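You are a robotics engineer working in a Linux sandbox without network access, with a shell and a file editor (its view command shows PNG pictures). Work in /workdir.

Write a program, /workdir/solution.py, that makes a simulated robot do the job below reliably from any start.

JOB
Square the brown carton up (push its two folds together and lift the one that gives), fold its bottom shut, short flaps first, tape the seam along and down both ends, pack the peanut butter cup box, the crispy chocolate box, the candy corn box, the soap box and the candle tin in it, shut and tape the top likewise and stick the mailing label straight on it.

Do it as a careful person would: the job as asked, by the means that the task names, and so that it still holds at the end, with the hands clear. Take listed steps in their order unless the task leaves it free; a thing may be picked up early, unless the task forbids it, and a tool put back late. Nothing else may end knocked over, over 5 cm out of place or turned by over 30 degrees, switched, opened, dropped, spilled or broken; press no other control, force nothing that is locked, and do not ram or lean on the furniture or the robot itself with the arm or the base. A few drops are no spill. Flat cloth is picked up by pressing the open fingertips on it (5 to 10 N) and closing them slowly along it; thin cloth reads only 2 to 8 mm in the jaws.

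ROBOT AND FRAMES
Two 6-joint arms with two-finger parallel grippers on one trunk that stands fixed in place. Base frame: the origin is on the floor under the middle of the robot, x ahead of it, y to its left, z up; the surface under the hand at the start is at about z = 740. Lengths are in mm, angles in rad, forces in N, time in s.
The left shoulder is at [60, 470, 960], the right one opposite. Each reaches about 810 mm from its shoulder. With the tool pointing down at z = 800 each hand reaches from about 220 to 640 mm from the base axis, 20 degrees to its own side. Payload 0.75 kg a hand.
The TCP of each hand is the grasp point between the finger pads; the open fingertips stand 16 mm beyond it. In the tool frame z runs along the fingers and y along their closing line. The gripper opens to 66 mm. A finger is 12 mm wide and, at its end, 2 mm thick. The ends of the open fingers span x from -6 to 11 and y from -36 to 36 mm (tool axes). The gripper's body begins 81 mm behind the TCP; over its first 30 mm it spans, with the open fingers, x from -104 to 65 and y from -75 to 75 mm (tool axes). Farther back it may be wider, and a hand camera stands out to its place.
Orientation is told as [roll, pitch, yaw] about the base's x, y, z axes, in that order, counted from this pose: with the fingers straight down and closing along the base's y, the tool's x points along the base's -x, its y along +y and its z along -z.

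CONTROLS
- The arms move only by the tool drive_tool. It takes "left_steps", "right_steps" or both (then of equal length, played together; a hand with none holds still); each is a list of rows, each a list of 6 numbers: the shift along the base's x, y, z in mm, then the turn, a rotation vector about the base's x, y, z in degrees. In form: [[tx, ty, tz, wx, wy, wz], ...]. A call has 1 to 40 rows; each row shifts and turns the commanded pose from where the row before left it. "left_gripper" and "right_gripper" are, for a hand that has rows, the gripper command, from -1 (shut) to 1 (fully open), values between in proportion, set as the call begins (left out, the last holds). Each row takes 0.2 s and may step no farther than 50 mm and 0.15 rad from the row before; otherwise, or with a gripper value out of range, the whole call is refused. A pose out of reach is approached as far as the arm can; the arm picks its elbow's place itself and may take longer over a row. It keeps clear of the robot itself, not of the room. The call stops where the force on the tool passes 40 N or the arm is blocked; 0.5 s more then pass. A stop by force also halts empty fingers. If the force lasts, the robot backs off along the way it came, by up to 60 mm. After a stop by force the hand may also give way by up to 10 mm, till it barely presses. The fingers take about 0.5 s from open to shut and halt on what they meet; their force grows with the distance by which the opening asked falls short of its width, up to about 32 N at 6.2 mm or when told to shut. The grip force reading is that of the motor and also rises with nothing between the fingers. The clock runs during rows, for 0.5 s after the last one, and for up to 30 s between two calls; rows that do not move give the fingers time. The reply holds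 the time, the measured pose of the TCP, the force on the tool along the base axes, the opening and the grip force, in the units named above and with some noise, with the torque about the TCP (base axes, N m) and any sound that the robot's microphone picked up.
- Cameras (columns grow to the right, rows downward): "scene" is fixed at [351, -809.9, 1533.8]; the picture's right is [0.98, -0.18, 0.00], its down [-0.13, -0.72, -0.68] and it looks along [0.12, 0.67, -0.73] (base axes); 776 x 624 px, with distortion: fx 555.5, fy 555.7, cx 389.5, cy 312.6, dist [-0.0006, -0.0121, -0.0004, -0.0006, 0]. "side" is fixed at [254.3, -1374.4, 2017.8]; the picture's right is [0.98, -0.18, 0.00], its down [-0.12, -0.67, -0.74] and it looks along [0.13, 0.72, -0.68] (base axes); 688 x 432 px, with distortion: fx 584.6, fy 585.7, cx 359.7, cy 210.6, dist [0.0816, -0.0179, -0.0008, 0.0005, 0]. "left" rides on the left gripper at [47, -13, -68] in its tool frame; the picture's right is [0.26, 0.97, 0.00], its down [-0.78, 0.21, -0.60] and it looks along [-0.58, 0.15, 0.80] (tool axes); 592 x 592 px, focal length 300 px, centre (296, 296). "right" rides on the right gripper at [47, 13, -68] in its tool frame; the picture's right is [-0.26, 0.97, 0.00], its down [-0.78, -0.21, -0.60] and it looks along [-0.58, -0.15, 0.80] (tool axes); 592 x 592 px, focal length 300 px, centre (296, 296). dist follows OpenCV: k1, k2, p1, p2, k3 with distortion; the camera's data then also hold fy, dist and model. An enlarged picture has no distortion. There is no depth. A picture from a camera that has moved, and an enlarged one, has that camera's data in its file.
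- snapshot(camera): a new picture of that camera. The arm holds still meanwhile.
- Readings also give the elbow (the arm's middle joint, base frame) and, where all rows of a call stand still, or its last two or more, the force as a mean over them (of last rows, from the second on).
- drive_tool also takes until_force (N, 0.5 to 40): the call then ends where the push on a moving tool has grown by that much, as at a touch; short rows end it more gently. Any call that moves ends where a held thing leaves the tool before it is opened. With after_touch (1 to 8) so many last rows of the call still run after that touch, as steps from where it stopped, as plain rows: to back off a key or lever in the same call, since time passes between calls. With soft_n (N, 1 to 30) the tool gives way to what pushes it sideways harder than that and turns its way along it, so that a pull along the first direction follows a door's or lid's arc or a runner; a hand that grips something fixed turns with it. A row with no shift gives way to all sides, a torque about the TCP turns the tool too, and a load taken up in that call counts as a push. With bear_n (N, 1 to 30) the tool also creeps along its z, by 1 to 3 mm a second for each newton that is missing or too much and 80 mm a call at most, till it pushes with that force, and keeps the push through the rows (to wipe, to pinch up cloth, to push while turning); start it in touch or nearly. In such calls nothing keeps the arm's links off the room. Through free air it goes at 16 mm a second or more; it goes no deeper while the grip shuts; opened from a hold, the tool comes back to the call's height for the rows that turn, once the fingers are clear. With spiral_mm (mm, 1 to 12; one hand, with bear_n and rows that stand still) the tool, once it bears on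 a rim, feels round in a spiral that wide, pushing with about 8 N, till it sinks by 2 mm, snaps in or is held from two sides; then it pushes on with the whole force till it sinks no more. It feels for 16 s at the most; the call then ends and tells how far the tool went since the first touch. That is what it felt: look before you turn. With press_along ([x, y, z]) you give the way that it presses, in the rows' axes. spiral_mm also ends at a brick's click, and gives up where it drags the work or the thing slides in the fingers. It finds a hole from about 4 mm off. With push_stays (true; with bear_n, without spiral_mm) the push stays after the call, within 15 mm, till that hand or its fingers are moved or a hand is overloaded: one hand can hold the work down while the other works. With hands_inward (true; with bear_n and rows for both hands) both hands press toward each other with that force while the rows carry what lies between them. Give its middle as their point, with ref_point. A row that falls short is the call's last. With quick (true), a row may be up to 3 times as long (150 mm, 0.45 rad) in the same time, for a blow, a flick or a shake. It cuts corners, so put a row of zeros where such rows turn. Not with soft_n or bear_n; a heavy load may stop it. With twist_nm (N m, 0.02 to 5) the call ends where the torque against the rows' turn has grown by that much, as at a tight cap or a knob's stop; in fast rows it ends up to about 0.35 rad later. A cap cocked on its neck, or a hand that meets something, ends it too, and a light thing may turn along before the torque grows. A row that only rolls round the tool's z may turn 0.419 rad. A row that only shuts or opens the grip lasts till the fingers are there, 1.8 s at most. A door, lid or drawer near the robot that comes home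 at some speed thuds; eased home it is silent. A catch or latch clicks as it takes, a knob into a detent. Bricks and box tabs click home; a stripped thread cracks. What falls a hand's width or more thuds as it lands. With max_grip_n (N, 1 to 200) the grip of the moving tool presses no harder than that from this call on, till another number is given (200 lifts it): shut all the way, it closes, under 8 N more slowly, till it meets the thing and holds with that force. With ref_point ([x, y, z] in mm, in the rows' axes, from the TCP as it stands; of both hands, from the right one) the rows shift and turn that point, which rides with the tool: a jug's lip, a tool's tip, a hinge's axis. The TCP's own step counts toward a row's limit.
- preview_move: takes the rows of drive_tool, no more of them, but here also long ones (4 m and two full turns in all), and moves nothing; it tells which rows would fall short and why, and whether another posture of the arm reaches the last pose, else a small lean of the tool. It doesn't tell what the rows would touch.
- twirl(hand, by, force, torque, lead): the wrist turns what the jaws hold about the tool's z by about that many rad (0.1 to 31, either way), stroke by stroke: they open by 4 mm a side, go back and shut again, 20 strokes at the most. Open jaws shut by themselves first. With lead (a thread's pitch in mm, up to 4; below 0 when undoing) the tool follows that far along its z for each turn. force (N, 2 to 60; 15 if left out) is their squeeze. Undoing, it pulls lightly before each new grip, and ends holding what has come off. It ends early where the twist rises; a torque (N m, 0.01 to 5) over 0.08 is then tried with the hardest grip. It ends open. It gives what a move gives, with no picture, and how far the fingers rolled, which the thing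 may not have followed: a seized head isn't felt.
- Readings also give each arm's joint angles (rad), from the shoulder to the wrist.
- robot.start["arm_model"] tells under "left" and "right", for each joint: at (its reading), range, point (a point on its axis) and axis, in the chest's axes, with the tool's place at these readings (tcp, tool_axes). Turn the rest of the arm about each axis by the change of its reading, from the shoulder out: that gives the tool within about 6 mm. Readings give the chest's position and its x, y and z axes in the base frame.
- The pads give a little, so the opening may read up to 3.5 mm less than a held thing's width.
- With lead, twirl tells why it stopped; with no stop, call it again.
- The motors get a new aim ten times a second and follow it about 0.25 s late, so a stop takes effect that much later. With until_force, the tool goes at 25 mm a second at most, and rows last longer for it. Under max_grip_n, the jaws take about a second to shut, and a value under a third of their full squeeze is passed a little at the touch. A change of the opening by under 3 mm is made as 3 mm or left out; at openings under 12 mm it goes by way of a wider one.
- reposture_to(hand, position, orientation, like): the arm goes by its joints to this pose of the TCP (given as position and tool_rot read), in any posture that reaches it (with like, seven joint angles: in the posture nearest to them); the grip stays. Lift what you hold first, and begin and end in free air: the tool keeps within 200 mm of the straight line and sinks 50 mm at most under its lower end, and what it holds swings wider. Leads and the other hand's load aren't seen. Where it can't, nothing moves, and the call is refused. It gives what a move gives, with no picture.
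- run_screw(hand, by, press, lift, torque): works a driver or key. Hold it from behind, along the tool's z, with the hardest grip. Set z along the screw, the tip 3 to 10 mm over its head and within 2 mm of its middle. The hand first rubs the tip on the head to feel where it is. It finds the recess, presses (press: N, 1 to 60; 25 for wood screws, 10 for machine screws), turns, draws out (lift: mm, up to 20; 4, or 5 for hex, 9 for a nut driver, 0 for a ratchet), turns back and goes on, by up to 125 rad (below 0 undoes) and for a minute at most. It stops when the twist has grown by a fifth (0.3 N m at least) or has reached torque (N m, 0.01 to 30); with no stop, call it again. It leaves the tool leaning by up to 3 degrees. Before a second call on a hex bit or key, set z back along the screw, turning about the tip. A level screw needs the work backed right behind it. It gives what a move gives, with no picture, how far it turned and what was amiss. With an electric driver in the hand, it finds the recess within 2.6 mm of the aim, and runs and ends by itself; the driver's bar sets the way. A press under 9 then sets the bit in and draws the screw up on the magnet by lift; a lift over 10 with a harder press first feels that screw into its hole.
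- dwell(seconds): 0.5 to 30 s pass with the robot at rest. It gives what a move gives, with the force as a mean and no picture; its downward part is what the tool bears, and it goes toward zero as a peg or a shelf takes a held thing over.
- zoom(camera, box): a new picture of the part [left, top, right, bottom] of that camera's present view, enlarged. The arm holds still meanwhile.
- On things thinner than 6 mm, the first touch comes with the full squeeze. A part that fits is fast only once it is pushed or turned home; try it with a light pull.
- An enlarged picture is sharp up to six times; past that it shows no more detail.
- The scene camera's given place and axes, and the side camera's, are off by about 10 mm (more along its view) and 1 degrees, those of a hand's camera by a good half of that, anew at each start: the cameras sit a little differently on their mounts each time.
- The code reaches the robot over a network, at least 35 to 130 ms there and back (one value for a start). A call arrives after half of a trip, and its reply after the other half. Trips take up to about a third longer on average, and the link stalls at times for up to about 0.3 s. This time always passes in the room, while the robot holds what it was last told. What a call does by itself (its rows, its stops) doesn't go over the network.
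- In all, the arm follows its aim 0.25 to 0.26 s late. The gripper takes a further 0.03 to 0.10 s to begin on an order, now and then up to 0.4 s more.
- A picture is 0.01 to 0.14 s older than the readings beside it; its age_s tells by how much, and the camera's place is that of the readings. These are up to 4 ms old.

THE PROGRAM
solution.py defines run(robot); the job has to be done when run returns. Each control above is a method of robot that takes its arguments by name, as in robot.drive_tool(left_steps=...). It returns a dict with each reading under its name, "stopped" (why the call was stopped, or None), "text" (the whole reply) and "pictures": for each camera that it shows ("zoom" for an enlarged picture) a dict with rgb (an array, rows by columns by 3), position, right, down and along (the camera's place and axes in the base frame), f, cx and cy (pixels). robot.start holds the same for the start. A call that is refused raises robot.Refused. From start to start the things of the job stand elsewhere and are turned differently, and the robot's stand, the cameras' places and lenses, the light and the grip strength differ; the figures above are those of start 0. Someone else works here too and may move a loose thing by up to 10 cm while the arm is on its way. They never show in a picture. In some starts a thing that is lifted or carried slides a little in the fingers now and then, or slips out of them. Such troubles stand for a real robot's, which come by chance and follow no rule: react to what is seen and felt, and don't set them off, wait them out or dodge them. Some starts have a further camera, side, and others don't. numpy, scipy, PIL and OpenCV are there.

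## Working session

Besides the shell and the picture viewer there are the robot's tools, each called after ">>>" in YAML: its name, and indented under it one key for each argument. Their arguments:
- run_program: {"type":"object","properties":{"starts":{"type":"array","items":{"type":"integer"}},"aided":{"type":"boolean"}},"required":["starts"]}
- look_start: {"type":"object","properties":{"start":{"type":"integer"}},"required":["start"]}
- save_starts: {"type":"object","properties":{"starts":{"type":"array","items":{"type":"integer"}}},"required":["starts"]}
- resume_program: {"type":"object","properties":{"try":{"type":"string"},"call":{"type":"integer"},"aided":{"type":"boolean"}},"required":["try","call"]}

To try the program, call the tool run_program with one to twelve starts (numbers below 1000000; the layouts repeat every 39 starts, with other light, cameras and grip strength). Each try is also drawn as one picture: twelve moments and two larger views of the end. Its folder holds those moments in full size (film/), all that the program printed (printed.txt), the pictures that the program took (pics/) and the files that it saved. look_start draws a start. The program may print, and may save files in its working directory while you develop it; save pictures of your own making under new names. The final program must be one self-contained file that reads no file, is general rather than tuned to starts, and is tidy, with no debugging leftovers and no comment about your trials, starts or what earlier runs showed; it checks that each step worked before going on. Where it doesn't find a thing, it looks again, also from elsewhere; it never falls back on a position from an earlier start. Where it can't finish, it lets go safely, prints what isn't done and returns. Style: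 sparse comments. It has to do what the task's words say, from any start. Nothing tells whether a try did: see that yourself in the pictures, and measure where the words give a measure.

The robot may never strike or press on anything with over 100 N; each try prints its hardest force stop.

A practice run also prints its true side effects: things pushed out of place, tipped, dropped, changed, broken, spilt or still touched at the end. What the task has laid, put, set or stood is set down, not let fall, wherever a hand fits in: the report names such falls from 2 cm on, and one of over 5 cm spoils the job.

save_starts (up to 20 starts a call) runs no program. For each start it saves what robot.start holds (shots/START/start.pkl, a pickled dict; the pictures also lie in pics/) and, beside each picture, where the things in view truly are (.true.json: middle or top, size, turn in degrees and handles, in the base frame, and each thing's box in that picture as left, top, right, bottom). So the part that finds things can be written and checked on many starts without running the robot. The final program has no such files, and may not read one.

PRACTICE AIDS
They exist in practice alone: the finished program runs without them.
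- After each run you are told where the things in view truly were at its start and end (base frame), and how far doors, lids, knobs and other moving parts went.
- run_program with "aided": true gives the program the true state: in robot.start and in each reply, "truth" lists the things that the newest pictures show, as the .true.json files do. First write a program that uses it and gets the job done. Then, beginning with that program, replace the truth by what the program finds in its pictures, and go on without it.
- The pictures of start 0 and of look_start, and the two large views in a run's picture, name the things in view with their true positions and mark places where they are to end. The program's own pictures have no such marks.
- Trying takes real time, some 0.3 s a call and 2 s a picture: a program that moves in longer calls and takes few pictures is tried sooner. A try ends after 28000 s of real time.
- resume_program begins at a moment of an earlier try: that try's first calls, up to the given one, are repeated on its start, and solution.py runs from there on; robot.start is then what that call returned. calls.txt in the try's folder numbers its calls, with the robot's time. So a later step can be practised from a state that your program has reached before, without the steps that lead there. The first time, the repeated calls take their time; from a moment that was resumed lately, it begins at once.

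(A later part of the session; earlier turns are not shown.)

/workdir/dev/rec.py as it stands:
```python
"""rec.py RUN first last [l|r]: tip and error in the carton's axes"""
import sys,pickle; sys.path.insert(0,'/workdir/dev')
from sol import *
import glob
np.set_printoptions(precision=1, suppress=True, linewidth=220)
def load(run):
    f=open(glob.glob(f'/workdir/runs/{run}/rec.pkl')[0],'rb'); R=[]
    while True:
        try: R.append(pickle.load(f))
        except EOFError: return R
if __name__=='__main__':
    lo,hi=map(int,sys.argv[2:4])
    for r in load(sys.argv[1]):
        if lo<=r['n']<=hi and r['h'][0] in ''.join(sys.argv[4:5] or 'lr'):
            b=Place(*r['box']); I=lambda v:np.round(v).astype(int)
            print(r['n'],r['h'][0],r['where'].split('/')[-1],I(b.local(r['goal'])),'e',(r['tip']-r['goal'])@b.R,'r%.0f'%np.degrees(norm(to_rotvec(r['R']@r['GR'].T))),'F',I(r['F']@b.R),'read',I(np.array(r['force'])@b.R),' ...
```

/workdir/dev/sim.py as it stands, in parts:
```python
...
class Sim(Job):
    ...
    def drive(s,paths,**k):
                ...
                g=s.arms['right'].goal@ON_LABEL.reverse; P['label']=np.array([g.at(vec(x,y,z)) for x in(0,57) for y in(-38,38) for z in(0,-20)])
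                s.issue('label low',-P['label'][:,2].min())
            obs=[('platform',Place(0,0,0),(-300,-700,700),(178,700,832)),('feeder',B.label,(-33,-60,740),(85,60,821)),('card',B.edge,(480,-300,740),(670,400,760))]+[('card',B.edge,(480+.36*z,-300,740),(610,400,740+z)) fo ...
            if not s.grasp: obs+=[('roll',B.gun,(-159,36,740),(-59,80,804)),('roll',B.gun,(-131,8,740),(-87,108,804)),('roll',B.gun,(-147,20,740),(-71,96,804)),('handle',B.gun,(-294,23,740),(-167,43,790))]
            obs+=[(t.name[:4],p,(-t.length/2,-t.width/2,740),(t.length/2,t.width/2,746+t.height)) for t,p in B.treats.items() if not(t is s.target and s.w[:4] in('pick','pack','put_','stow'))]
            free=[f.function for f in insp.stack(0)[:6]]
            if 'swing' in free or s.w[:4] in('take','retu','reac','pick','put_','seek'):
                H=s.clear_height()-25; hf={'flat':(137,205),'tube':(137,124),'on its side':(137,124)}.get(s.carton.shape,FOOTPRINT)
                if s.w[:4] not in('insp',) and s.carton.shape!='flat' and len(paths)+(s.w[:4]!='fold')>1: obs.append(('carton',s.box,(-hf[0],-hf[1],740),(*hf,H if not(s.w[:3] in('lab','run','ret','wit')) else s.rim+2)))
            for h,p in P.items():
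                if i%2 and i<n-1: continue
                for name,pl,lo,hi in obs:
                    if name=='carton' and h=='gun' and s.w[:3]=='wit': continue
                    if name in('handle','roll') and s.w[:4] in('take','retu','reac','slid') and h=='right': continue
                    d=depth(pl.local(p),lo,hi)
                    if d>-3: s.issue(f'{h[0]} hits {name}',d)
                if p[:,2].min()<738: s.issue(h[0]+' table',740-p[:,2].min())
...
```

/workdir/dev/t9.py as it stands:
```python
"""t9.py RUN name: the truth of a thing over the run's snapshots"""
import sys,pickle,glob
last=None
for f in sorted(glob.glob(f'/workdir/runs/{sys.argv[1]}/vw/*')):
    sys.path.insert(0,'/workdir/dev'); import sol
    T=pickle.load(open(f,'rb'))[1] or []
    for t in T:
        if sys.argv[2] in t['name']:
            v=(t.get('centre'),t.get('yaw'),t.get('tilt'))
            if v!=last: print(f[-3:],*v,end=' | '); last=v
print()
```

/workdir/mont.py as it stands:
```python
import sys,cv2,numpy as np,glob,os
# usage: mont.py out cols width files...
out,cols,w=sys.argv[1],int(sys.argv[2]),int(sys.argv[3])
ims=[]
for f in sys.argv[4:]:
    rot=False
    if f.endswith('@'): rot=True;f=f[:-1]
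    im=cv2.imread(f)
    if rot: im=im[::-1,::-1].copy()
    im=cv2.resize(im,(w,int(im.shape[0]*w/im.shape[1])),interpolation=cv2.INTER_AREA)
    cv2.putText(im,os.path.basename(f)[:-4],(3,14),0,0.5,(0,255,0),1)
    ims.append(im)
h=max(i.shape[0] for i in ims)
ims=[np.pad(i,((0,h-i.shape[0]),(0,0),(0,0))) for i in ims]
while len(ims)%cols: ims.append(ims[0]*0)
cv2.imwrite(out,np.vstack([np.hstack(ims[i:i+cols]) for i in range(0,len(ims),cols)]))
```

```bash
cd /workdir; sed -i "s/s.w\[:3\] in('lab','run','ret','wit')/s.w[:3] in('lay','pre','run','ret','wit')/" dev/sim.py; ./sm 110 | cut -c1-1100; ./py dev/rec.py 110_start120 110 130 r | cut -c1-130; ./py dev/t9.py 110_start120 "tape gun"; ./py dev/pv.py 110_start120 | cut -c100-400
```

```text
=== 117 L0
 [125] tape gun moved[0.4 2.6] 1 s0.93 err[2.4 2.9] 1.0 grasp 9.6 [5. 0. 2.] bare 2 PRINT the tape does not cover the seam and both ends r r r r r r r rr r rr r r S -- tape the bottom #1 @216 t=455 [222] tape gun moved[0.4 1.6] 0 s0.92 err[3. 2.9] 1.1 grasp 9.6 [5.5 0. 3.5] r r r r r r rr r rr r rr r r S [345] peanut bu moved[-4. 0.3] -0 s0.69 err[-3.6 1.2] 0.2 grasp 10.5 [1. 0. 1.5] r r r r r r rr rr r r r rr r r SrS END DONE @651 t=1277
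=== 120 L3
 [72] tube [419.9 -20. 1.6] d[-4.3 -5.2] 1 sl92 s0.52 ERR[-3.7 1.8] -1.3 wall92 grasp 0.3 [ 5.5 0. -0.5] STOP 142 tape/run_tape/roll stopped in row 8 (right hand): the held thing left the tool PRINT stopped in row 8 (right hand): the held thing left the tool r r r Sthud -- tape the bottom #1 @152 t=339 [164] bott [326.2 80.9 78.4] d[-16.4 -29.1] -1 sl92 s0.34 ERR[-3.2 1.3] 0.1 wall91 PRINT the tape gun is not to be seen -- tape the bottom #2 @196 t=427 PRINT the tape gun is not to be seen -- tape the bottom #3 @219 t=474 PRINT the tape gun is not to be seen -- tape the bottom #4 @233 t=505 PRINT the tape gun is not to be seen -- tape the bottom #5 @247 t=536 PRINT the tape gun is not to be seen -- tape the bottom #6 @261 t=566 PRINT the tape gun is not to be seen END ['tape the bottom', 'lay the carton on its side', 'stand it upright', 'pack the peanut butter cup box', 'pack the crispy chocolate box', 'pack the
=== 124 L7
 grasp -0.6 [ 3. 0. -1.5] r r r r r r rr rr rr r rr r r r S [383] tape gun moved[0.4 0.7] 0 s0.91 err[3. 2.3] 0.6 grasp -0.6 [5. 0. 1.] r r r r r r rr r rr r rr r r r S END DONE @493 t=1007
=== 127 L10
 grasp 10.8 [3. 0. 2.] r r r r r r rr rr rr r rr r r S grasp 11.4 [-1.5 0. 0.5] r r r Srr r r r r r rr r rr r r r SrS END DONE @533 t=1101
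=== 129 L12
 [104] tape gun moved[0.6 1.3] 0 s0.92 err[2.5 3.1] 0.6 grasp 9.9 [ 4. 0. -0.5] r r r r r r rr r rr r rr r r r S [395] tape gun moved[0.8 1.8] 0 s0.93 err[3.5 3.6] 0.8 grasp 11.1 [3.5 0. 3. ] PRINT no tape comes off the roll r S -- tape the top #1 @447 t=903 grasp 9.6 [4. 0. 0.5] r r r r r r rr r r r r rr r r r SrSrS END DONE @572 t=1154
=== 137 L20
 grasp 10.5 [2.5 0. 2. ] r r r r r rr rr r r r rr r r r S [243] peanut bu moved[-0.7 0.1] 1 s0.70 err[-4.1 1.1] 0.9 [394] tape gun moved[0.8 1. ] 0 s0.93 err[3.7 0.7] 0.4 grasp 10.5 [3. 0. 3.5] r r r r r r rr rr rr r rr r r r SrS END DONE @509 t=1041
=== 151 L34
 grasp 5.7 [3. 0. 1.] r r r r r r rr r rr r rr r r r S [226] peanut bu moved[-1.7 3.7] 0 s0.70 err[-4.2 -0.7] 0.7 STOP 317 pack/stow stopped in row 6 (left hand): the held thing left the tool PRINT stopped in row 6 (left hand): the held thing left the tool -- pack the candle tin #1 @327 t=686 grasp 5.7 [3. 0. 1.5] r r r r r r rr r r r r rr r r r SrSrS END DONE @496 t=1074
=== 153 L36
 grasp -0.6 [1. 0. 0.5] r r r r r r rr rr r r rr r r r S grasp 0.0 [2. 0. 0.5] r r r r r r rr rr rr r rr r r SrS END DONE @523 t=1112
113 r twist [ -69 -104  907] e [0.9 1.2 0.5] r0 F [0 0 0] read [-2 -3  1] o66 
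114 r twist [  46 -151  907] e [-0.4 -1.3 -0.1] r0 F [0 0 0] read [-5 -3 -1] o66 
115 r twist [  49 -176  917] e [-1.1 -0.9 -3.1] r1 F [0 0 0] read [ 5  3 -1] o66 
116 r rise [  49 -176 1008] e [ 0.5 -2.1 -4.7] r1 F [0 0 0] read [-5 -1 -1] o66 
117 r inspect [ -78 -185 1123] e [ 0.4 -0.5 -1.5] r0 F [0 0 0] read [3 1 2] o66 
120 r reach_for_gun [-199 -183  907] e [ 0.5 -0.2 -1.4] r0 F [0 0 0] read [1 0 1] o66 
122 r reach_for_gun [-196 -183  816] e [-0.5  0.5 -0.9] r0 F [0 0 0] read [0 0 1] o66 
124 r take_gun [-196 -181  796] e [-0.1  0.8 -0.9] r0 F [0 0 0] read [0 1 1] o50 
125 r take_gun [-195 -181  766] e [-1.  -0.7 -0.9] r0 F [0 0 0] read [1 0 1] o50 
126 r take_gun [-195 -181  756] e [-1.1  1.3 -2.1] r0 F [0 0 0] read [ 1 -1  4] o50 
127 r take_gun [-195 -181  756] e [-2.3  0.2 -2.3] r0 F [0 0 0] read [-1  1  5] o22 
128 r take_gun [-198 -183  907] e [1.6 0.7 1.1] r0 F [0 0 0] read [ 1 -1 -8] o22 
129 r run_tape [ -30 -200 1023] e [ 1.6 -1.1  0.9] r0 F [0 0 0] read [-5  3 -6] o22 
130 r run_tape [  18 -208 1069] e [ 2.4 -1.   0.7] r0 F [0 0 0] read [-4  4 -6] o22 
004 [471.0, -277.0, 775.0] 2.0 0 | 131 [582.0, -152.0, 1039.0] -115.0 87 | 
, 106, 107, 118, 119, 121, 123, 131, 132, 151, 152, 163, 164, 172, 173, 181, 182, 184, 186, 188, 195, 196, 204, 205, 207, 209, 211, 218, 219, 221, 223, 225, 232, 233, 235, 237, 239, 246, 247, 249, 251, 253, 260, 261, 263, 265, 267, 274, 275]
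```

View /workdir/runs/110_start120/film.png

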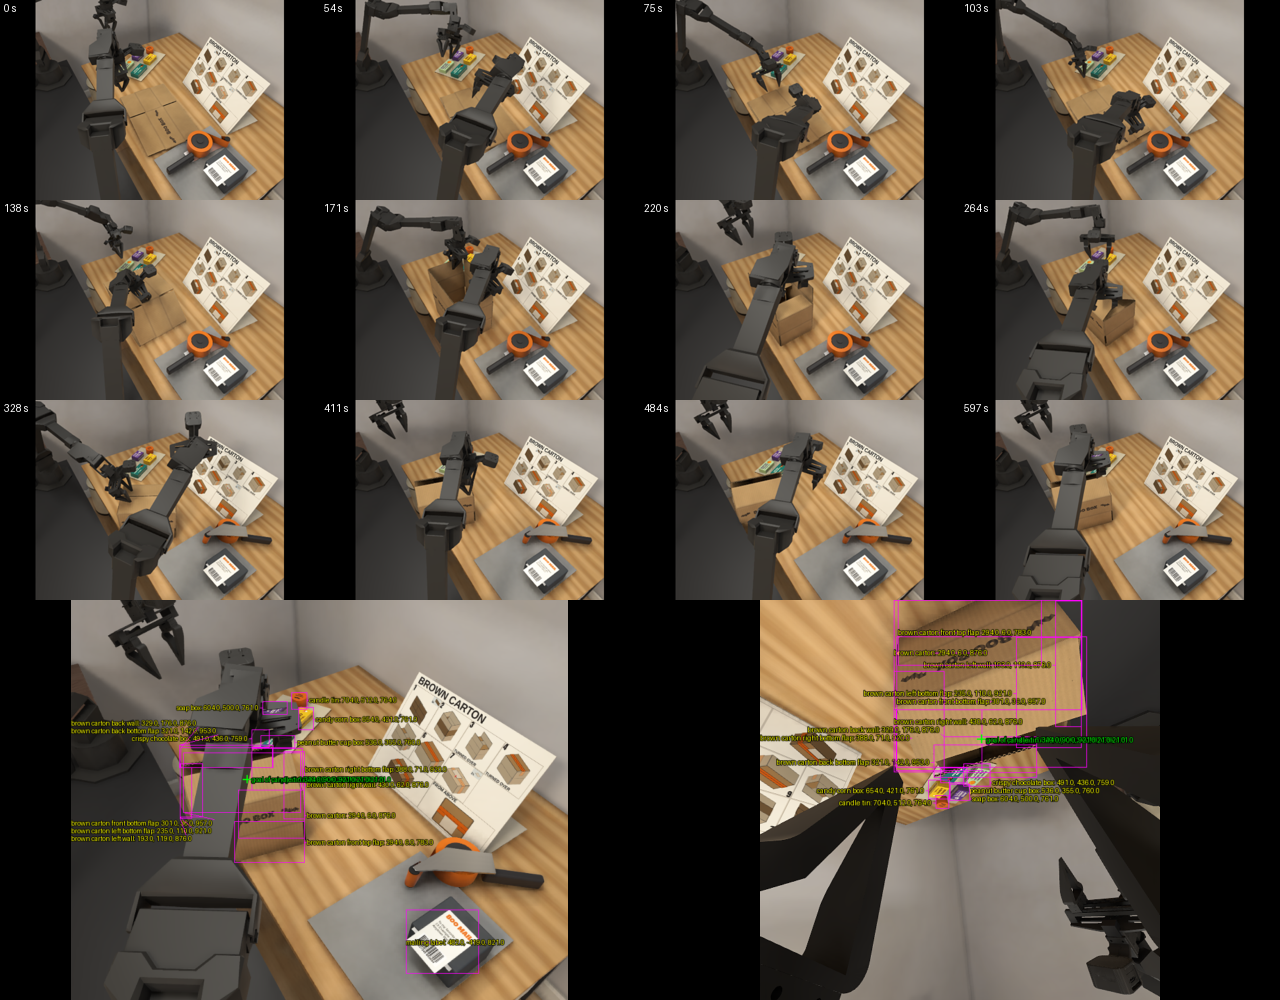

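```bash
cd /workdir && ls && wc -l src/* && ./py dev/rec.py 110_start120 133 147 lr
```

```text
build.py
dev
exp
last.sh
lg
mont.py
pics
py
runs
sh.sh
shots
sm
solution.py
src
src_aided_bak
src_bak_0200
src_bak_0330
start0
v
  201 src/a_geometry.py
  168 src/b_rig.py
   72 src/c1_things.py
  172 src/c2_vision.py
  204 src/c3_models.py
  242 src/d_paths.py
   96 src/e2_finding.py
  146 src/e_plan.py
  643 src/f_job.py
 1944 total
133 l approach [   0   70 1008] e [-0.7  0.5 -0.6] r0 F [0 0 0] read [3 4 0] o66 
134 l approach [  0  70 985] e [-0.4  0.6 -1.8] r0 F [0 0 0] read [-1 -1  1] o66 
135 l run_tape [  0  70 929] e [0.3 2.3 1.5] r0 F [  0   0 -10] read [-1  1 16] o65 
136 r face_wall [   0 -147  883] e [ 0.9  1.1 -3.8] r0 F [0 0 0] read [ 0  0 -2] o22 
137 r face_wall [   0 -147  883] e [ 0.8 -1.1  0.2] r0 F [0 0 0] read [-4  4 -6] o22 
138 l roll [  0  70 929] e [0.4 2.1 1.4] r0 F [  0   0 -10] read [ 1  2 16] o65 
138 r roll [   0 -139  883] e [ 0.2  1.5 -1.3] r1 F [0 0 0] read [ 7 -5 -4] o22 
139 l roll [  0  70 929] e [0.4 2.1 1.4] r0 F [  0  -3 -10] read [ 3  6 14] o65 rip
139 r roll [   0 -136  883] e [-0.   7.6  0.6] r2 F [0 5 0] read [ 3 -8 -4] o22 rip
140 l roll [  0  70 929] e [0.2 1.9 1.7] r0 F [  0  -3 -10] read [ 2  7 13] o65 rip
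140 r roll [   0 -136  900] e [0.1 8.2 1.9] r2 F [0 5 0] read [ 0 -6 -7] o22 rip
141 l roll [  0  70 929] e [0.2 1.9 1.7] r0 F [  0  -3 -10] read [ 2  6 12] o65 rip
141 r roll [   0 -136  919] e [-0.4  5.9 -0.8] r2 F [0 5 0] read [ 2 -6 -7] o22 rip
142 l roll [  0  70 929] e [-0.7  1.9  2.9] r0 F [  0   0 -10] read [0 3 5] o65 snap, thud
142 r roll [   0 -139  954] e [ 7.5 -4.7  2.4] r2 F [0 0 0] read [ 1 -1  1] o0 snap, thud
143 l let_go [ -1  72 932] e [-0.7 -0.9  5.7] r1 F [0 0 0] read [0 2 3] o66 
143 r let_go [  25 -166 1133] e [ 0.1 -0.   0.5] r0 F [0 0 0] read [ 0  0 -2] o0 
144 l let_go [ -1  72 932] e [-1.1 -1.5  6.9] r1 F [0 0 0] read [-1  1  4] o66 
144 r let_go [  25 -166 1133] e [-0.1 -1.   3.4] r0 F [0 0 0] read [ 2 -1  0] o66 
145 l let_go [ -1  85 964] e [-1.7 -2.5  7.3] r1 F [0 0 0] read [-1 -1 -2] o66 
145 r let_go [   5 -166 1158] e [-0.4  1.5  5.7] r0 F [0 0 0] read [ 4 -3  1] o66 
146 l rise [  -1   85 1008] e [-2.5 -2.5  8. ] r1 F [0 0 0] read [ 0  0 -2] o66 
146 r rise [   5 -166 1158] e [-1.   1.9  6.6] r0 F [0 0 0] read [ 4 -2  1] o66 
147 l rise [  -1   85 1008] e [-2.6 -2.7  8.7] r1 F [0 0 0] read [-1  0 -3] o66 
147 r rise [   5 -166 1158] e [-1.3  2.1  7.8] r1 F [0 0 0] read [ 3 -1  0] o66 
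```

```bash
cd /workdir && cat src/f_job.py
```

```text
# ---------------------------------------------------------------- the job

class Job(Rig):
    def __init__(self, robot):
        super().__init__(robot)
        self.carton = self.expected = Carton(None, 'flat', 2, flap_angles(0, 0))
        self.bench = self.spot = self.gun_home = self.grasp = self.snug = self.held = self.fingers = self.wood = None
        self.attempt, self.lean, self.kinds, self.finished = 0, 0, (), set()

    # ------------------------------------------------------------ looking and moving about

    @property
    def box(self):
        return self.carton.place

    @property
    def rim(self):
        return RIM[self.carton.shape]

    def snapshot(self, hand):
        return View(self.arms[hand], self.call('snapshot', camera=hand)['pictures'][hand])

    def look(self, hands=HANDS):
        return [self.snapshot(h).prepare(self.fingers[h], self.wood[h]) for h in hands]

    def clear_height(self):
        return max(850, *(HEIGHT[carton.shape] + (-5 if min(carton.angles.values()) > 40 else 25)
                          for carton in (self.carton, self.expected)))

    def approach(self, poses, **options):
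        self.swing({h: raised(h, pose, self.clear_height()) for h, pose in poses.items()}, **options)
        self.move(poses, speed=22)
        self.settle(poses)

    def rise(self, hands=HANDS):
        for h in hands:
            self.arms[h].trim = ZERO
        self.move({h: raised(h, self.arms[h].goal, self.clear_height()) for h in hands})

    def withdraw(self, hand):
        free = Pose(self.arms[hand].goal.p + 12 * Z, self.arms[hand].goal.R)
        self.move({hand: [free, free.back(50)]}, speed=15)
        self.swing({hand: raised(hand, station(hand, 0), self.clear_height())})

    def expect(self, **changes):
        self.expected = self.carton._replace(**changes)

    def expect_flaps(self, kind, left, right):
        self.expect(angles={**self.carton.angles, (kind, 'left'): left, (kind, 'right'): right})
        self.kinds = (kind,)

    def inspect(self):
        """Both hands go to where they see the carton, and it is found anew."""
        self.rise()
        views, top = [], max(HEIGHT[self.carton.shape], HEIGHT[self.expected.shape])
        for turn in (0, 22, -18):
            self.swing(by_hand(lambda h: lookout(h, self.expected.place, top, turn)), left_gripper=1, right_gripper=1)
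            for h, arm in self.arms.items():
                if arm.adrift:
                    self.reposture(h, arm.goal)
            views += self.look()
            carton = carton_in(views, self.expected, self.carton, self.kinds)
            if carton:
                self.carton, self.expected, self.kinds = carton, carton, ()
                return views
        raise Trouble('the carton is not to be seen')

    def seek(self, hand, name, model, place, turn, heading):
        """Looks for a thing that may have been moved, from up to three sides."""
        views, target = [], place.world(model.top)
        for side in (0, 35, -35):
            pose = watching(hand, target, heading + side, 110, target[2] + max(240, model.length))
            self.swing({hand: raised(hand, pose, 850)}, **{hand + '_gripper': 1})
            views += self.look([hand])
            with contextlib.suppress(Trouble):
                return found(views, model, place, 130, turn, name, 0.5)
        return found(views, model, place, 260, turn, name)

    def survey(self):
        """Calibrates the arms by their own pictures, and finds all things."""
        views = []
        for h in HANDS:
            self.reposture(h, station(h, 0))
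        for index in range(len(STATIONS)):
            self.swing(by_hand(lambda h: station(h, index, self.attempt)), left_gripper=1, right_gripper=1)
            views += [self.snapshot(h) for h in HANDS]
        own = by_hand(lambda h: [view for view in views if view.hand == h])
        self.fingers = by_hand(lambda h: fingers_in(own[h]))
        true = calibrated(views, self.fingers, by_hand(Calibration))
        self.wood = by_hand(lambda h: wood_in(own[h], self.fingers[h]))
        things = things_in([view.prepare(self.fingers[view.hand], self.wood[view.hand]) for view in views])
        for h, calibration in calibrated(views, self.fingers, true, things.values()).items():
            self.arms[h].recalibrate(calibration)
        places = {name: search(views, model, place, 8, 2, 1) for name, (model, place) in things.items()}
        self.bench = Bench(found(views, table_edge_model(), Place(260, 0, 0), 100, 25, "table's edge", 0.3),
                           [(places['tool board'], TOOL_BOARD), (places['treat board'], TREAT_BOARD)],
                           places['tape gun'], places['label'], {treat: places[treat.name] for treat in TREATS})
        self.carton = self.expected = self.carton._replace(place=places['carton'])
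        self.gun_home, self.spot = self.bench.gun, self.bench.spot_for_bottom()
        self.inspect()

    # ------------------------------------------------------------ squaring and turning

    def slide_flat(self, spot):
        flat = self.box
        self.approach(by_hand(lambda h: on_flat(h, flat, 14)))
        self.expect(place=spot)
        self.move(by_hand(lambda h: on_flat(h, flat, 0, 6)), speed=6)
        self.move(both(lambda h, s: on_flat(h, flat.toward(spot, s), 0, 6), (0.5, 1)), speed=6, turn=1.5)
        self.move(by_hand(lambda h: on_flat(h, spot, 20)), speed=10)
        self.inspect()

    def square_up(self):
        """Pushes the folds together, lifts the right one, and shears the walls past square so that they stay."""
        lying = self.carton.shape == 'flat'
        for _ in range(2 * lying):
            spot = self.bench.spot_for_flat(self.box, self.spot)
            if not spot.near(self.box, 5, 2):
                self.slide_flat(spot)
        first = self.carton.slant
        flat = self.box.moved(0, 85 * cos(first) - 85)
        end = self.bench.dragged(flat, self.spot) if first < 60 else flat
        heights = {'left': 0, 'right': (0.5, 2, -1, 3.5, -2.5)[self.attempt % 5] if lying else -4}

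        def pose(h, angle, gap=0, above=0, force=1):
            place = flat.toward(end, np.interp(angle, [max(first, 31), max(first, 76) + 1], [0, 1]))
            return (backing if h == 'left' else raising)(place, angle, gap, above + heights[h], force)
        self.push_folds(pose, first, lying)
        if lying:
            self.lift_fold(pose, first)
            left = self.arms['left']
            heights['left'], left.trim = -left.error[2], left.trim * (1, 1, 0)
        self.expect(place=end.moved(0, 70), shape='tube', slant=92)
        if first < 31:
            self.move(both(pose, steps(max(first, 22), 31, 3)))
            self.settle(['left'], 1.2, Z)
        self.move(both(pose, steps(max(first, 31), 90, 3)))
        self.move({'left': [pose('left', 90, *way, 0) for way in ((25, 10), (90, 90), (150, 190))]})
        self.move({'right': [pose('right', angle) for angle in steps(90, 137, 4)]})
        self.wait(8)
        self.move({'right': [pose('right', angle, force=angle / 50 - 1.8) for angle in steps(135, 105, 6)]
                   + [pose('right', 100, 10, 50, 0)]})
        self.inspect()

    def closing(self):
        """How much nearer to each other than asked the hands are, along the carton."""
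        return (self.arms['left'].error - self.arms['right'].error) @ self.box.t

    def push_folds(self, pose, first, lying):
        self.approach(by_hand(lambda h: pose(h, first, 9, 14, 0)), left_gripper=-1, right_gripper=1)
        self.move(by_hand(lambda h: pose(h, first, 6, 0, 0)), speed=4)
        self.settle(HANDS * lying, 1.2)
        self.move(by_hand(lambda h: pose(h, first, force=0.3)), speed=3)
        if abs(self.closing()) > 13:
            self.move(by_hand(lambda h: pose(h, first, 15, 8, 0)), speed=6)
            raise Trouble('a finger has slipped over its fold')
        self.move(by_hand(lambda h: pose(h, first)))

    def lift_fold(self, pose, first):
        before = self.closing()
        self.move(both(pose, steps(first, 22, 2)))
        if not -4.5 < self.closing() - before < 12:
            self.move(both(lambda h, angle: pose(h, angle, force=0.3), steps(22, first, 3)))
            self.move(by_hand(lambda h: pose(h, first, 15, 8, 0)), speed=6)
            raise Trouble('the fold does not give')

    def bear(self, loads):
        for arm in self.arms.values():
            arm.loads = loads

    def tip_up(self):
        """Takes the lying carton by its near short flaps and stands it on its far end."""
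        box, spot, tube = self.box, self.spot, self.carton.shape == 'tube'
        depth = HALF_DEPTH + (FLAP if tube else SKIN)
        style = pinch_style(spot, depth)
        self.approach(by_hand(lambda h: pinching(h, box, depth, style, out=62)))
        self.move(both(lambda h, out: pinching(h, box, depth, style, out=out), (16, 0)), speed=12, turn=4)
        self.grip(HANDS, 0, 4, max_grip_n=200)
        self.expect(place=spot, shape='bottom up' if tube else 'upright')
        self.bear([(-Z, TIP)])
        self.move(both(lambda h, angle: pinching(h, box.toward(spot, angle / 90), depth, style, angle, 18),
                       steps(0, 90, 6)), speed=14, turn=4)
        self.bear([])
        self.move(by_hand(lambda h: pinching(h, spot, depth, style, 90, -1)), speed=4)
        self.grip(HANDS, 66, 3)
        top = HEIGHT[self.expected.shape]
        self.move(by_hand(lambda h: raised(h, pinching(h, spot, depth, style, 90, out=25), top - 15)))
        self.inspect()

    def twist(self, spot, distance, turn):
        """Turns the standing carton on the table, by two of its corners, till it is that near the spot."""
        for _ in range(3):
            box, rim = self.box, self.rim
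            if box.near(spot, distance, turn):
                return
            self.approach(by_hand(lambda h: caging(h, box, rim, 22, 10)))
            self.expect(place=spot)
            beyond = spot.moved(turn=np.clip(spot.yaw - box.yaw, -3, 3))
            self.move(by_hand(lambda h: caging(h, box, rim)), speed=8)
            self.move(both(lambda h, share: caging(h, box.toward(beyond, share), rim), steps(0, 1, 0.1)[1:]), speed=10, turn=3)
            self.move(by_hand(lambda h: caging(h, beyond, rim, 25, 10)), speed=12)
            self.inspect()

    def tip_over(self):
        """Clamps the carton that stands bottom up between the hands and lays it on a long side."""
        self.twist(self.bench.spot_for_bottom(), 25, 12)
        self.spot = self.bench.spot_for_packing()
        box, spot = self.box, self.bench.spot_for_lying(self.spot)
        self.approach(by_hand(lambda h: clamping(h, box, out=25)), left_gripper=0.33, right_gripper=0.33)
        self.move(both(lambda h, push: clamping(h, box, out=push[0], force=push[1]), [(3, 0), (0, 6)]), speed=6)
        self.expect(place=spot, shape='on its side', slant=92, angles=flap_angles(0, 0))
        self.bear([(-Z, TIP)])
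        self.move(both(lambda h, angle: clamping(h, box.toward(spot, angle / 90), angle, 18, force=6), steps(0, 90, 6)),
                  speed=10, turn=4)
        self.bear([])
        self.move(by_hand(lambda h: clamping(h, spot, 90, force=6)), speed=4)
        self.move(both(lambda h, out: clamping(h, spot, 90, out / 3, out), (3, 30)), speed=8)
        self.inspect()

    # ------------------------------------------------------------ folding

    def fold_short_flaps(self):
        """A flap stays down only when it has been bent well past level for a while; over the treats it cannot be."""
        self.twist(self.spot, 40, 20)
        box, rim = self.box, self.rim
        first = by_hand(lambda h: min(self.carton.angles['short', h], 85))
        depths = {'left': 100 if self.carton.shape == 'upright' else 150, 'right': 150}

        def pose(h, share, out=0):
            return on_short_flap(h, box, rim, first[h] + (depths[h] - first[h]) * share, out)
        self.approach(by_hand(lambda h: pose(h, 0, 22)))
        self.expect_flaps('short', *(0.61 * depths[h] for h in HANDS))
        self.move(both(pose, steps(0, 1, 0.05)), speed=10)
        self.wait(10)
        self.move(by_hand(lambda h: [on_short_flap(h, box, rim, depths[h] * share, 6) for share in steps(1, 0.55, 0.1)]))
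        self.inspect()

    def fold_long_flaps(self):
        box, rim = self.box, self.rim
        first = by_hand(lambda h: min(self.carton.angles['long', h], 60))
        self.approach(by_hand(lambda h: on_long_flap(h, box, rim, first[h], 28)), left_gripper=-1, right_gripper=-1)
        self.expect_flaps('long', 53, 53)
        self.move(both(lambda h, s: on_long_flap(h, box, rim, first[h] + (90 - first[h]) * s), steps(0, 1, 0.08)), speed=10)
        self.hold_long_flaps(0)

    def fold_long_flaps_over_contents(self):
        """The short flap over the treats springs back, so it is held till the near long flap lies over it."""
        box, rim, t = self.box, self.rim, 74

        def long(h, angle, **how):
            return on_long_flap(h, box, rim, angle, t=t, **how)

        def balance(angle):
            return flap_force(angle) * cos(angle)
        short, first = self.carton.angles['short', 'left'], by_hand(lambda h: min(self.carton.angles['long', h], 60))
        self.expect_flaps('long', 53, 53)
        self.expected.angles['short', 'left'] = 90
        if first['right'] < 42:
            self.approach({'left': bracing(box, rim, short, 22), 'right': long('right', first['right'], out=28)},
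                          left_gripper=1, right_gripper=-1)
            self.move({'left': [bracing(box, rim, angle) for angle in steps(short, 97, 8)] + [bracing(box, rim, 97, gap=1)]},
                      speed=8)
            angles = steps(first['right'], 90, 5)
            self.move({'left': [bracing(box, rim, 97, gap=1, side=balance(angle)) for angle in angles],
                       'right': [long('right', angle) for angle in angles]}, speed=8)
            free = bracing(box, rim, 88, 4)
            self.move({'left': [free, free + 90 * box.t + 35 * Z], 'right': long('right', 90, press=4)}, speed=15)
            self.rise(['left'])
        else:
            self.approach({'right': long('right', first['right'], out=28)}, right_gripper=-1)
            self.move({'right': [long('right', angle, press=angle / 22) for angle in steps(first['right'], 90, 5)]}, speed=8)
        self.approach({'left': long('left', first['left'], out=28)}, left_gripper=-1)
        angles = steps(first['left'], 90, 5)
        self.move({'left': [long('left', angle) for angle in angles],
                   'right': [long('right', 90, press=4, side=0.6 * balance(angle)) for angle in angles]}, speed=8)
        self.hold_long_flaps(t)

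    def hold_long_flaps(self, t):
        box, rim = self.box, self.rim
        self.move(by_hand(lambda h: on_long_flap(h, box, rim, 90, press=2, t=t)))
        self.wait(10)
        self.move(both(lambda h, angle: on_long_flap(h, box, rim, angle, 6, t=t), steps(90, 40, 10)))
< truncated lines 285-340 >
....box.local(right.goal.at(grasp.roller))[1:]
        seated = right.point is not TIP
        if seated:
            way = [(t + 12 * np.sign(t), z + 18, np.interp(t, [-136, 136], [-10, 35]))]
            self.move({'right': grasp.rolling(self.box, *way[0])}, speed=6)
            self.withdraw('left')
            if t > -110:
                way += [(t + 20, top + 40, 25), (0, top + 50, 20), (-110, top + 50, 10)]
            self.move({'right': [grasp.rolling(self.box, *point) for point in way]}, speed=20, turn=4)
        right.point = TIP
        self.swing({'right': plain.lying(home, 180 if seated else 260)}, 4, 40)
        self.move({'right': [plain.lying(home, above) for above in (180, 130, 85, 50)]}, speed=15)
        self.settle(['right'])
        self.move({'right': [plain.lying(home, above) for above in (25, 2)]}, speed=5)
        right.loads, self.grasp, self.bench.gun = [], None, home
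        self.move({'right': right.goal})
        self.grip(['right'], 52, 4)
        self.move({'right': [plain.lying(home, above) for above in (30, 70, 120)]}, speed=15)

    def hold_gun(self, twist):
        right = self.arms['right']
        self.grasp = Grasp(self.grasp.pivot, self.grasp.slide, twist)
        right.point, right.loads = self.grasp.roller, self.grasp.loads

    def roll(self, points, force=ZERO, steer=()):
        """Rolls the gun through the points while the left hand pushes against it; the opening tells how far it twists."""
        left, right = self.arms.values()
        self.move({'left': Pose(left.goal.p, left.goal.R, left.goal.F * Z - 0.7 * force[1] * self.box.t),
                   'right': [self.grasp.rolling(self.box, *point, force) for point in points]}, speed=5, turn=1.6)
        if right.error[2] > 14:
            raise Trouble('the roller has left its track')
        self.hold_gun(4.3 * np.clip(right.opening - self.snug, 0, 2.2) * np.sign(130 - points[-1][0]))
        self.correct('right', [self.box.n, *steer], 0.5)

    def lay(self, track, inward, force, steer=()):
        """The tape rips off the roll every 20 mm; where that is not heard, the gun goes a little farther and presses harder."""
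        ahead = vec(*cross(X, inward)[1:], 0)
        for *point, rips in track:
            for nudge in range(3):
                self.roll([point + 2 * nudge * ahead], (force + 1.3 * nudge) * inward, steer)
                if self.heard.count('rip') >= rips:
                    break

    def face_wall(self, point, side):
        t, z, lean = point[:3]
        self.move({'right': self.grasp.rolling(self.box, t + 11 * side, z, lean)}, speed=10, turn=3)
        self.settle(['right'], 3)

    def run_tape(self):
        box, rim, right = self.box, self.rim, self.arms['right']
        top = rim + SKIN
        first_end, seam, second_end = tape_track(top)
        self.swing({'right': self.grasp.rolling(box, -175, max(top - 30, 875), 0),
                    'left': watching('left', box.at(0, -130, top), box.yaw + 75, 290, top + 190)}, 4, 40)
        views = self.look()
        self.grasp, self.snug = grasp_in(views, views[1].tool), right.opening
        self.hold_gun(0)
        self.approach({'left': straddling(box, rim, 56)})
        self.move({'left': straddling(box, rim, 0, 10)}, speed=7)
        self.expect_flaps('long', 90, 90)

        t, z, lean = first_end[0][:3]
        self.face_wall(first_end[0], -1)
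        self.roll([(t - 3, z, lean)], steer=[Z])
        self.heard = ''
        self.lay(first_end, Y, 5, [Z])
        z = seam[0][1]
        self.hold_gun(0)
        self.roll([(-139, top - 6, -1), (-139, z + 12, 5)])
        self.roll([(-108, z + 10, 4)], steer=[box.t])
        right.trim, self.heard = right.trim * (1, 1, 0), ''
        self.lay(seam[:3], -Z, 9)
        if 'rip' not in self.heard:
            raise Trouble('no tape comes off the roll')
        self.withdraw('left')
        self.lay(seam[3:], -Z, 9)
        self.roll([(116, z + 8, 36), (148, z + 8, 36)])

        t, z, lean = second_end[0][:3]
        self.face_wall(second_end[0], 1)
        self.approach({'left': steadying(box, rim, 14)})
        self.move({'left': steadying(box, rim, 0, 10)}, speed=6)
        self.roll([(t + 3, z, lean)], steer=[Z])
        self.heard = ''
        self.lay(second_end[:1], -Y, 5, [Z])
        self.roll([(t + 9, z, lean), (t + 7, *second_end[1][1:3])])
        self.lay(second_end[1:], -Y, 5, [Z])
        self.heard = ''
        for lean in (36, 32, 28):
            if 'snap' not in self.heard:
                self.roll([(t, top - 43, lean)], -5 * Y, [Z])

    def tape(self):
        self.twist(self.bench.spot_for_taping(self.box, self.rim), 12, 3)
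        self.take_gun()
        self.run_tape()
        self.return_gun()
        views, top = self.inspect(), self.rim + SKIN
        self.swing(by_hand(lambda h: facing_end(h, self.box, top)))
        if bare_spots(views + self.look(), self.box, top) > (self.attempt > 1):
            raise Trouble('the tape does not cover the seam and both ends')
        self.carton.angles.update(flap_angles(92, 90))
        self.finished.add(self.carton.shape)

    # ------------------------------------------------------------ packing

    def pick(self, treat):
        """Comes down on the treat, looking once more from just above it."""
        left, treats = self.arms['left'], self.bench.treats
        for _ in range(4):
            place, level = treats[treat], self.bench.level(treats[treat])
            pose, self.lean = picking(treat, place, level)
            if norm((left.goal.p - pose.p)[:2]) > 20:
                self.move({'left': raised('left', left.goal, 860)})
                self.swing({'left': raised('left', pose, 860)})
            self.move({'left': pose + 42 * Z})
            self.settle(['left'])
            treats[treat] = found(self.look(['left']), treat_model(treat, level), place, 130, treat_turn(treat), treat.name)
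            if norm(treats[treat].c - place.c) < 3 and abs(wrap(treats[treat].yaw - place.yaw, 180)) < 5:
                break
        self.move({'left': pose}, speed=8)
        if left.error[2] < -7:
            raise Trouble(f'a finger has landed on the {treat.name}')
        self.grip(['left'], 0, 3, max_grip_n=18)
        self.held = treat
        self.check_held()
        self.move({'left': pose + 55 * Z}, speed=12)
        self.check_held()

    def check_held(self):
        if not -5 < self.arms['left'].opening - self.held.width < 3:
            raise Trouble(f'the {self.held.name} is not in the hand')

    def put_down(self):
        """Sets the treat that is held down on a free spot near the left shoulder."""
        treat, lean = self.held, self.lean
        spot = self.bench.spot_for_treat(treat, lean, self.box)
        R = self.arms['left'].goal.R @ leaning(0, lean).T if lean == treat.lean else spot.R
        pose = holding(treat, spot.at(z=self.bench.level(spot)), rot(Z, spot.yaw + 180 * (R[:, 0] @ spot.n < 0)), lean)
        self.move({'left': [raised('left', pose + 55 * Z, self.arms['left'].tip[2]), pose + 12 * Z]}, speed=18)
        self.settle(['left'])
        self.move({'left': pose + -Z}, speed=4)
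        self.held, self.bench.treats[treat] = None, spot
        self.grip(['left'], 66, 3)
        self.move({'left': pose + 70 * Z})

    def pack(self, treat):
        place = self.bench.treats[treat]
        model, heading = treat_model(treat, self.bench.level(place)), bearing(SHOULDER['left'] - place.at())
        self.bench.treats[treat] = self.seek('left', treat.name, model, place, treat_turn(treat), heading)
        for _ in range(3):
            self.pick(treat)
            if self.lean == treat.lean:
                return self.stow(treat)
            self.put_down()

    def stow(self, treat):
        box, floor, entry = self.box, TABLE + 7.5 + treat.base, 42 + treat.offset
        self.move({'left': raised('left', self.arms['left'].goal, 975)})
        self.swing({'left': stowing(treat, box, entry, 942)})
        self.settle(['left'])
        self.check_held()
        self.move({'left': stowing(treat, box, entry if treat.offset else treat.t, floor + 40)}, speed=20)
        self.move({'left': stowing(treat, box, treat.t - 8, floor + 8)}, speed=10)
        self.settle(['left'])
        self.move({'left': stowing(treat, box, treat.t, floor - 1)}, speed=4)
        self.check_held()
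        self.held = None
        self.grip(['left'], treat.width + 9, 3)
        self.move({'left': stowing(treat, box, treat.t, floor + 25)}, speed=8)
        self.move({'left': stowing(treat, box, entry if treat.offset else treat.t, floor + 60)}, left_gripper=1)
        views = self.look(['left'])
        self.move({'left': stowing(treat, box, entry, 938)})
        found(views, treat_model(treat, floor), box.moved(treat.n, treat.t, 90), 30, treat_turn(treat) / 3, treat.name, 0.25)
        del self.bench.treats[treat]
        self.finished.add(treat)
        self.inspect()

    # ------------------------------------------------------------ labelling

    @property
    def label_spot(self):
        return self.box.moved(-40, 0, 90)

    def lay_label(self):
        top, spot, label = self.rim + SKIN, self.label_spot, self.bench.label
        label = self.bench.label = self.seek('right', 'label', label_model(), label, 40, label.yaw + 180)
        self.approach({'right': holding_label(label, LABEL_Z, 35)}, right_gripper=0.55)
        self.move({'right': holding_label(label, LABEL_Z, 0, -2)}, speed=8)
        self.settle(['right'], 1.5)
        self.grip(['right'], 0, 4, max_grip_n=200)
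        self.move({'right': [holding_label(label, LABEL_Z, *way) for way in ((-5, 20), (-14, 55), (-14, 115))]}, speed=10)
        self.swing({'right': holding_label(spot, top, -24, 95), 'left': patting(spot, top, 90, 110)}, arch=50)
        self.move({'right': holding_label(spot, top, -24, 66)})
        self.settle(['right'], 1.5)
        views = self.look()
        hold = hold_in(views, views[1].tool)

        def laying(*ways):
            return {'right': [holding_label(spot, top, *way, hold) for way in ways]}
        self.move(laying((-24, 66)))
        self.settle(['right'], 1.5)
        self.move(laying((-24, 55), (-12, 35), (-4, 18), (0, 2)), speed=5)
        self.finished.add('label laid')
        self.move({'left': patting(spot, top, 38, 15)}, left_gripper=0.3)
        self.pat(spot, 38)
        self.pat(spot, 0)
        self.grip(['right'], 16)
        self.move(laying((30, 0), (60, 10)), speed=6)
        self.move(laying((110, 90)))
        self.pat(spot, -38)

    def find_stuck_label(self):
        return found(self.inspect(), stuck_label_model(self.rim + SKIN), self.label_spot, 40, 30, 'label on the carton')

    def press_label(self):
        stuck = self.find_stuck_label()
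        self.swing({'left': patting(stuck, self.rim + SKIN, 38, 50)}, left_gripper=0.3)
        for along in (38, 0, -38):
            self.pat(stuck, along)
        crooked = abs(wrap(self.find_stuck_label().yaw - self.box.yaw, 90))
        print(f'The label is {crooked:.1f} degrees off straight.')
        self.finished.add('label')

    def pat(self, spot, along):
        top = self.rim + SKIN
        self.move({'left': [raised('left', self.arms['left'].goal, top + 20), patting(spot, top, along, 20)]}, speed=12)
        self.move({'left': patting(spot, top, along, 0, 6)}, speed=7)

    # ------------------------------------------------------------ the steps

    def let_go(self):
        """Puts down what the hands hold, and takes them clear of the carton."""
        left, right = self.arms.values()
        if self.grasp and right.opening > 17:
            self.return_gun()
        if self.held and abs(left.opening - self.held.width) < 5:
            self.rise(['left'])
            self.put_down()
        if self.grasp:
            self.bench.gun = Place(*right.tip[:2], self.gun_home.yaw).moved(100)
        if self.held:
            self.bench.treats[self.held] = Place(*left.tip[:2], 0)
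        self.grasp = self.held = None
        for arm in self.arms.values():
            arm.loads, arm.point, arm.trim = [], TIP, ZERO
        self.move(by_hand(lambda h: self.arms[h].goal.back(0)))
        self.grip(HANDS, 66, 3)
        self.move(by_hand(lambda h: self.arms[h].goal.back(25) + 10 * Z), speed=8)
        self.rise()

    def goals(self):
        """What is to be done, in its order; whether it is done; and the action that does it."""
        stage, angles = SHAPES.index(self.carton.shape), self.carton.angles

        def folded(shape, kind, left, right):
            bent = angles[kind, 'left'] > left and angles[kind, 'right'] > right
            return stage > SHAPES.index(shape) or self.carton.shape == shape and bent
        return [('find the things', self.bench is not None, self.survey),
                ('square the carton up', self.carton.slant > 80, self.square_up),
                ('stand it bottom up', stage >= 2, self.tip_up),
                ("fold the bottom's short flaps", folded('bottom up', 'short', 87, 87), self.fold_short_flaps),
                ("fold the bottom's long flaps", folded('bottom up', 'long', 42, 42), self.fold_long_flaps),
                ('tape the bottom', 'bottom up' in self.finished, self.tape),
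                ('lay the carton on its side', stage >= 3, self.tip_over),
                ('stand it upright', stage == 4, self.tip_up),
                *[(f'pack the {treat.name}', treat in self.finished, functools.partial(self.pack, treat)) for treat in TREATS],
                ("fold the top's short flaps", folded('upright', 'short', 40, 87), self.fold_short_flaps),
                ("fold the top's long flaps", folded('upright', 'long', 42, 42), self.fold_long_flaps_over_contents),
                ('tape the top', 'upright' in self.finished, self.tape),
                ('lay the label on it', 'label laid' in self.finished, self.lay_label),
                ('press the label down', 'label' in self.finished, self.press_label)]

    def recover(self):
        for _ in range(6):
            with contextlib.suppress(Trouble):
                self.let_go()
                if self.bench:
                    self.inspect()
                return True
        return False

    def work_on(self, name, action):
        """Tells whether the work can go on afterwards."""
        try:
            action()
        except Trouble as trouble:
            print(f'Trying to {name}: {trouble}')
            return self.recover()
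        return True

    def work(self):
        tries = collections.Counter()
        while left := [(name, action) for name, done, action in self.goals() if not done]:
            name, action = left[0]
            self.attempt = tries[name]
            tries[name] += 1
            if self.attempt == 7 or not self.work_on(name, action):
                return [name for name, _ in left]


def run(robot):
    undone = Job(robot).work()
    print('Not done: ' + ', '.join(undone) + '.' if undone else 'The job is done.')
```

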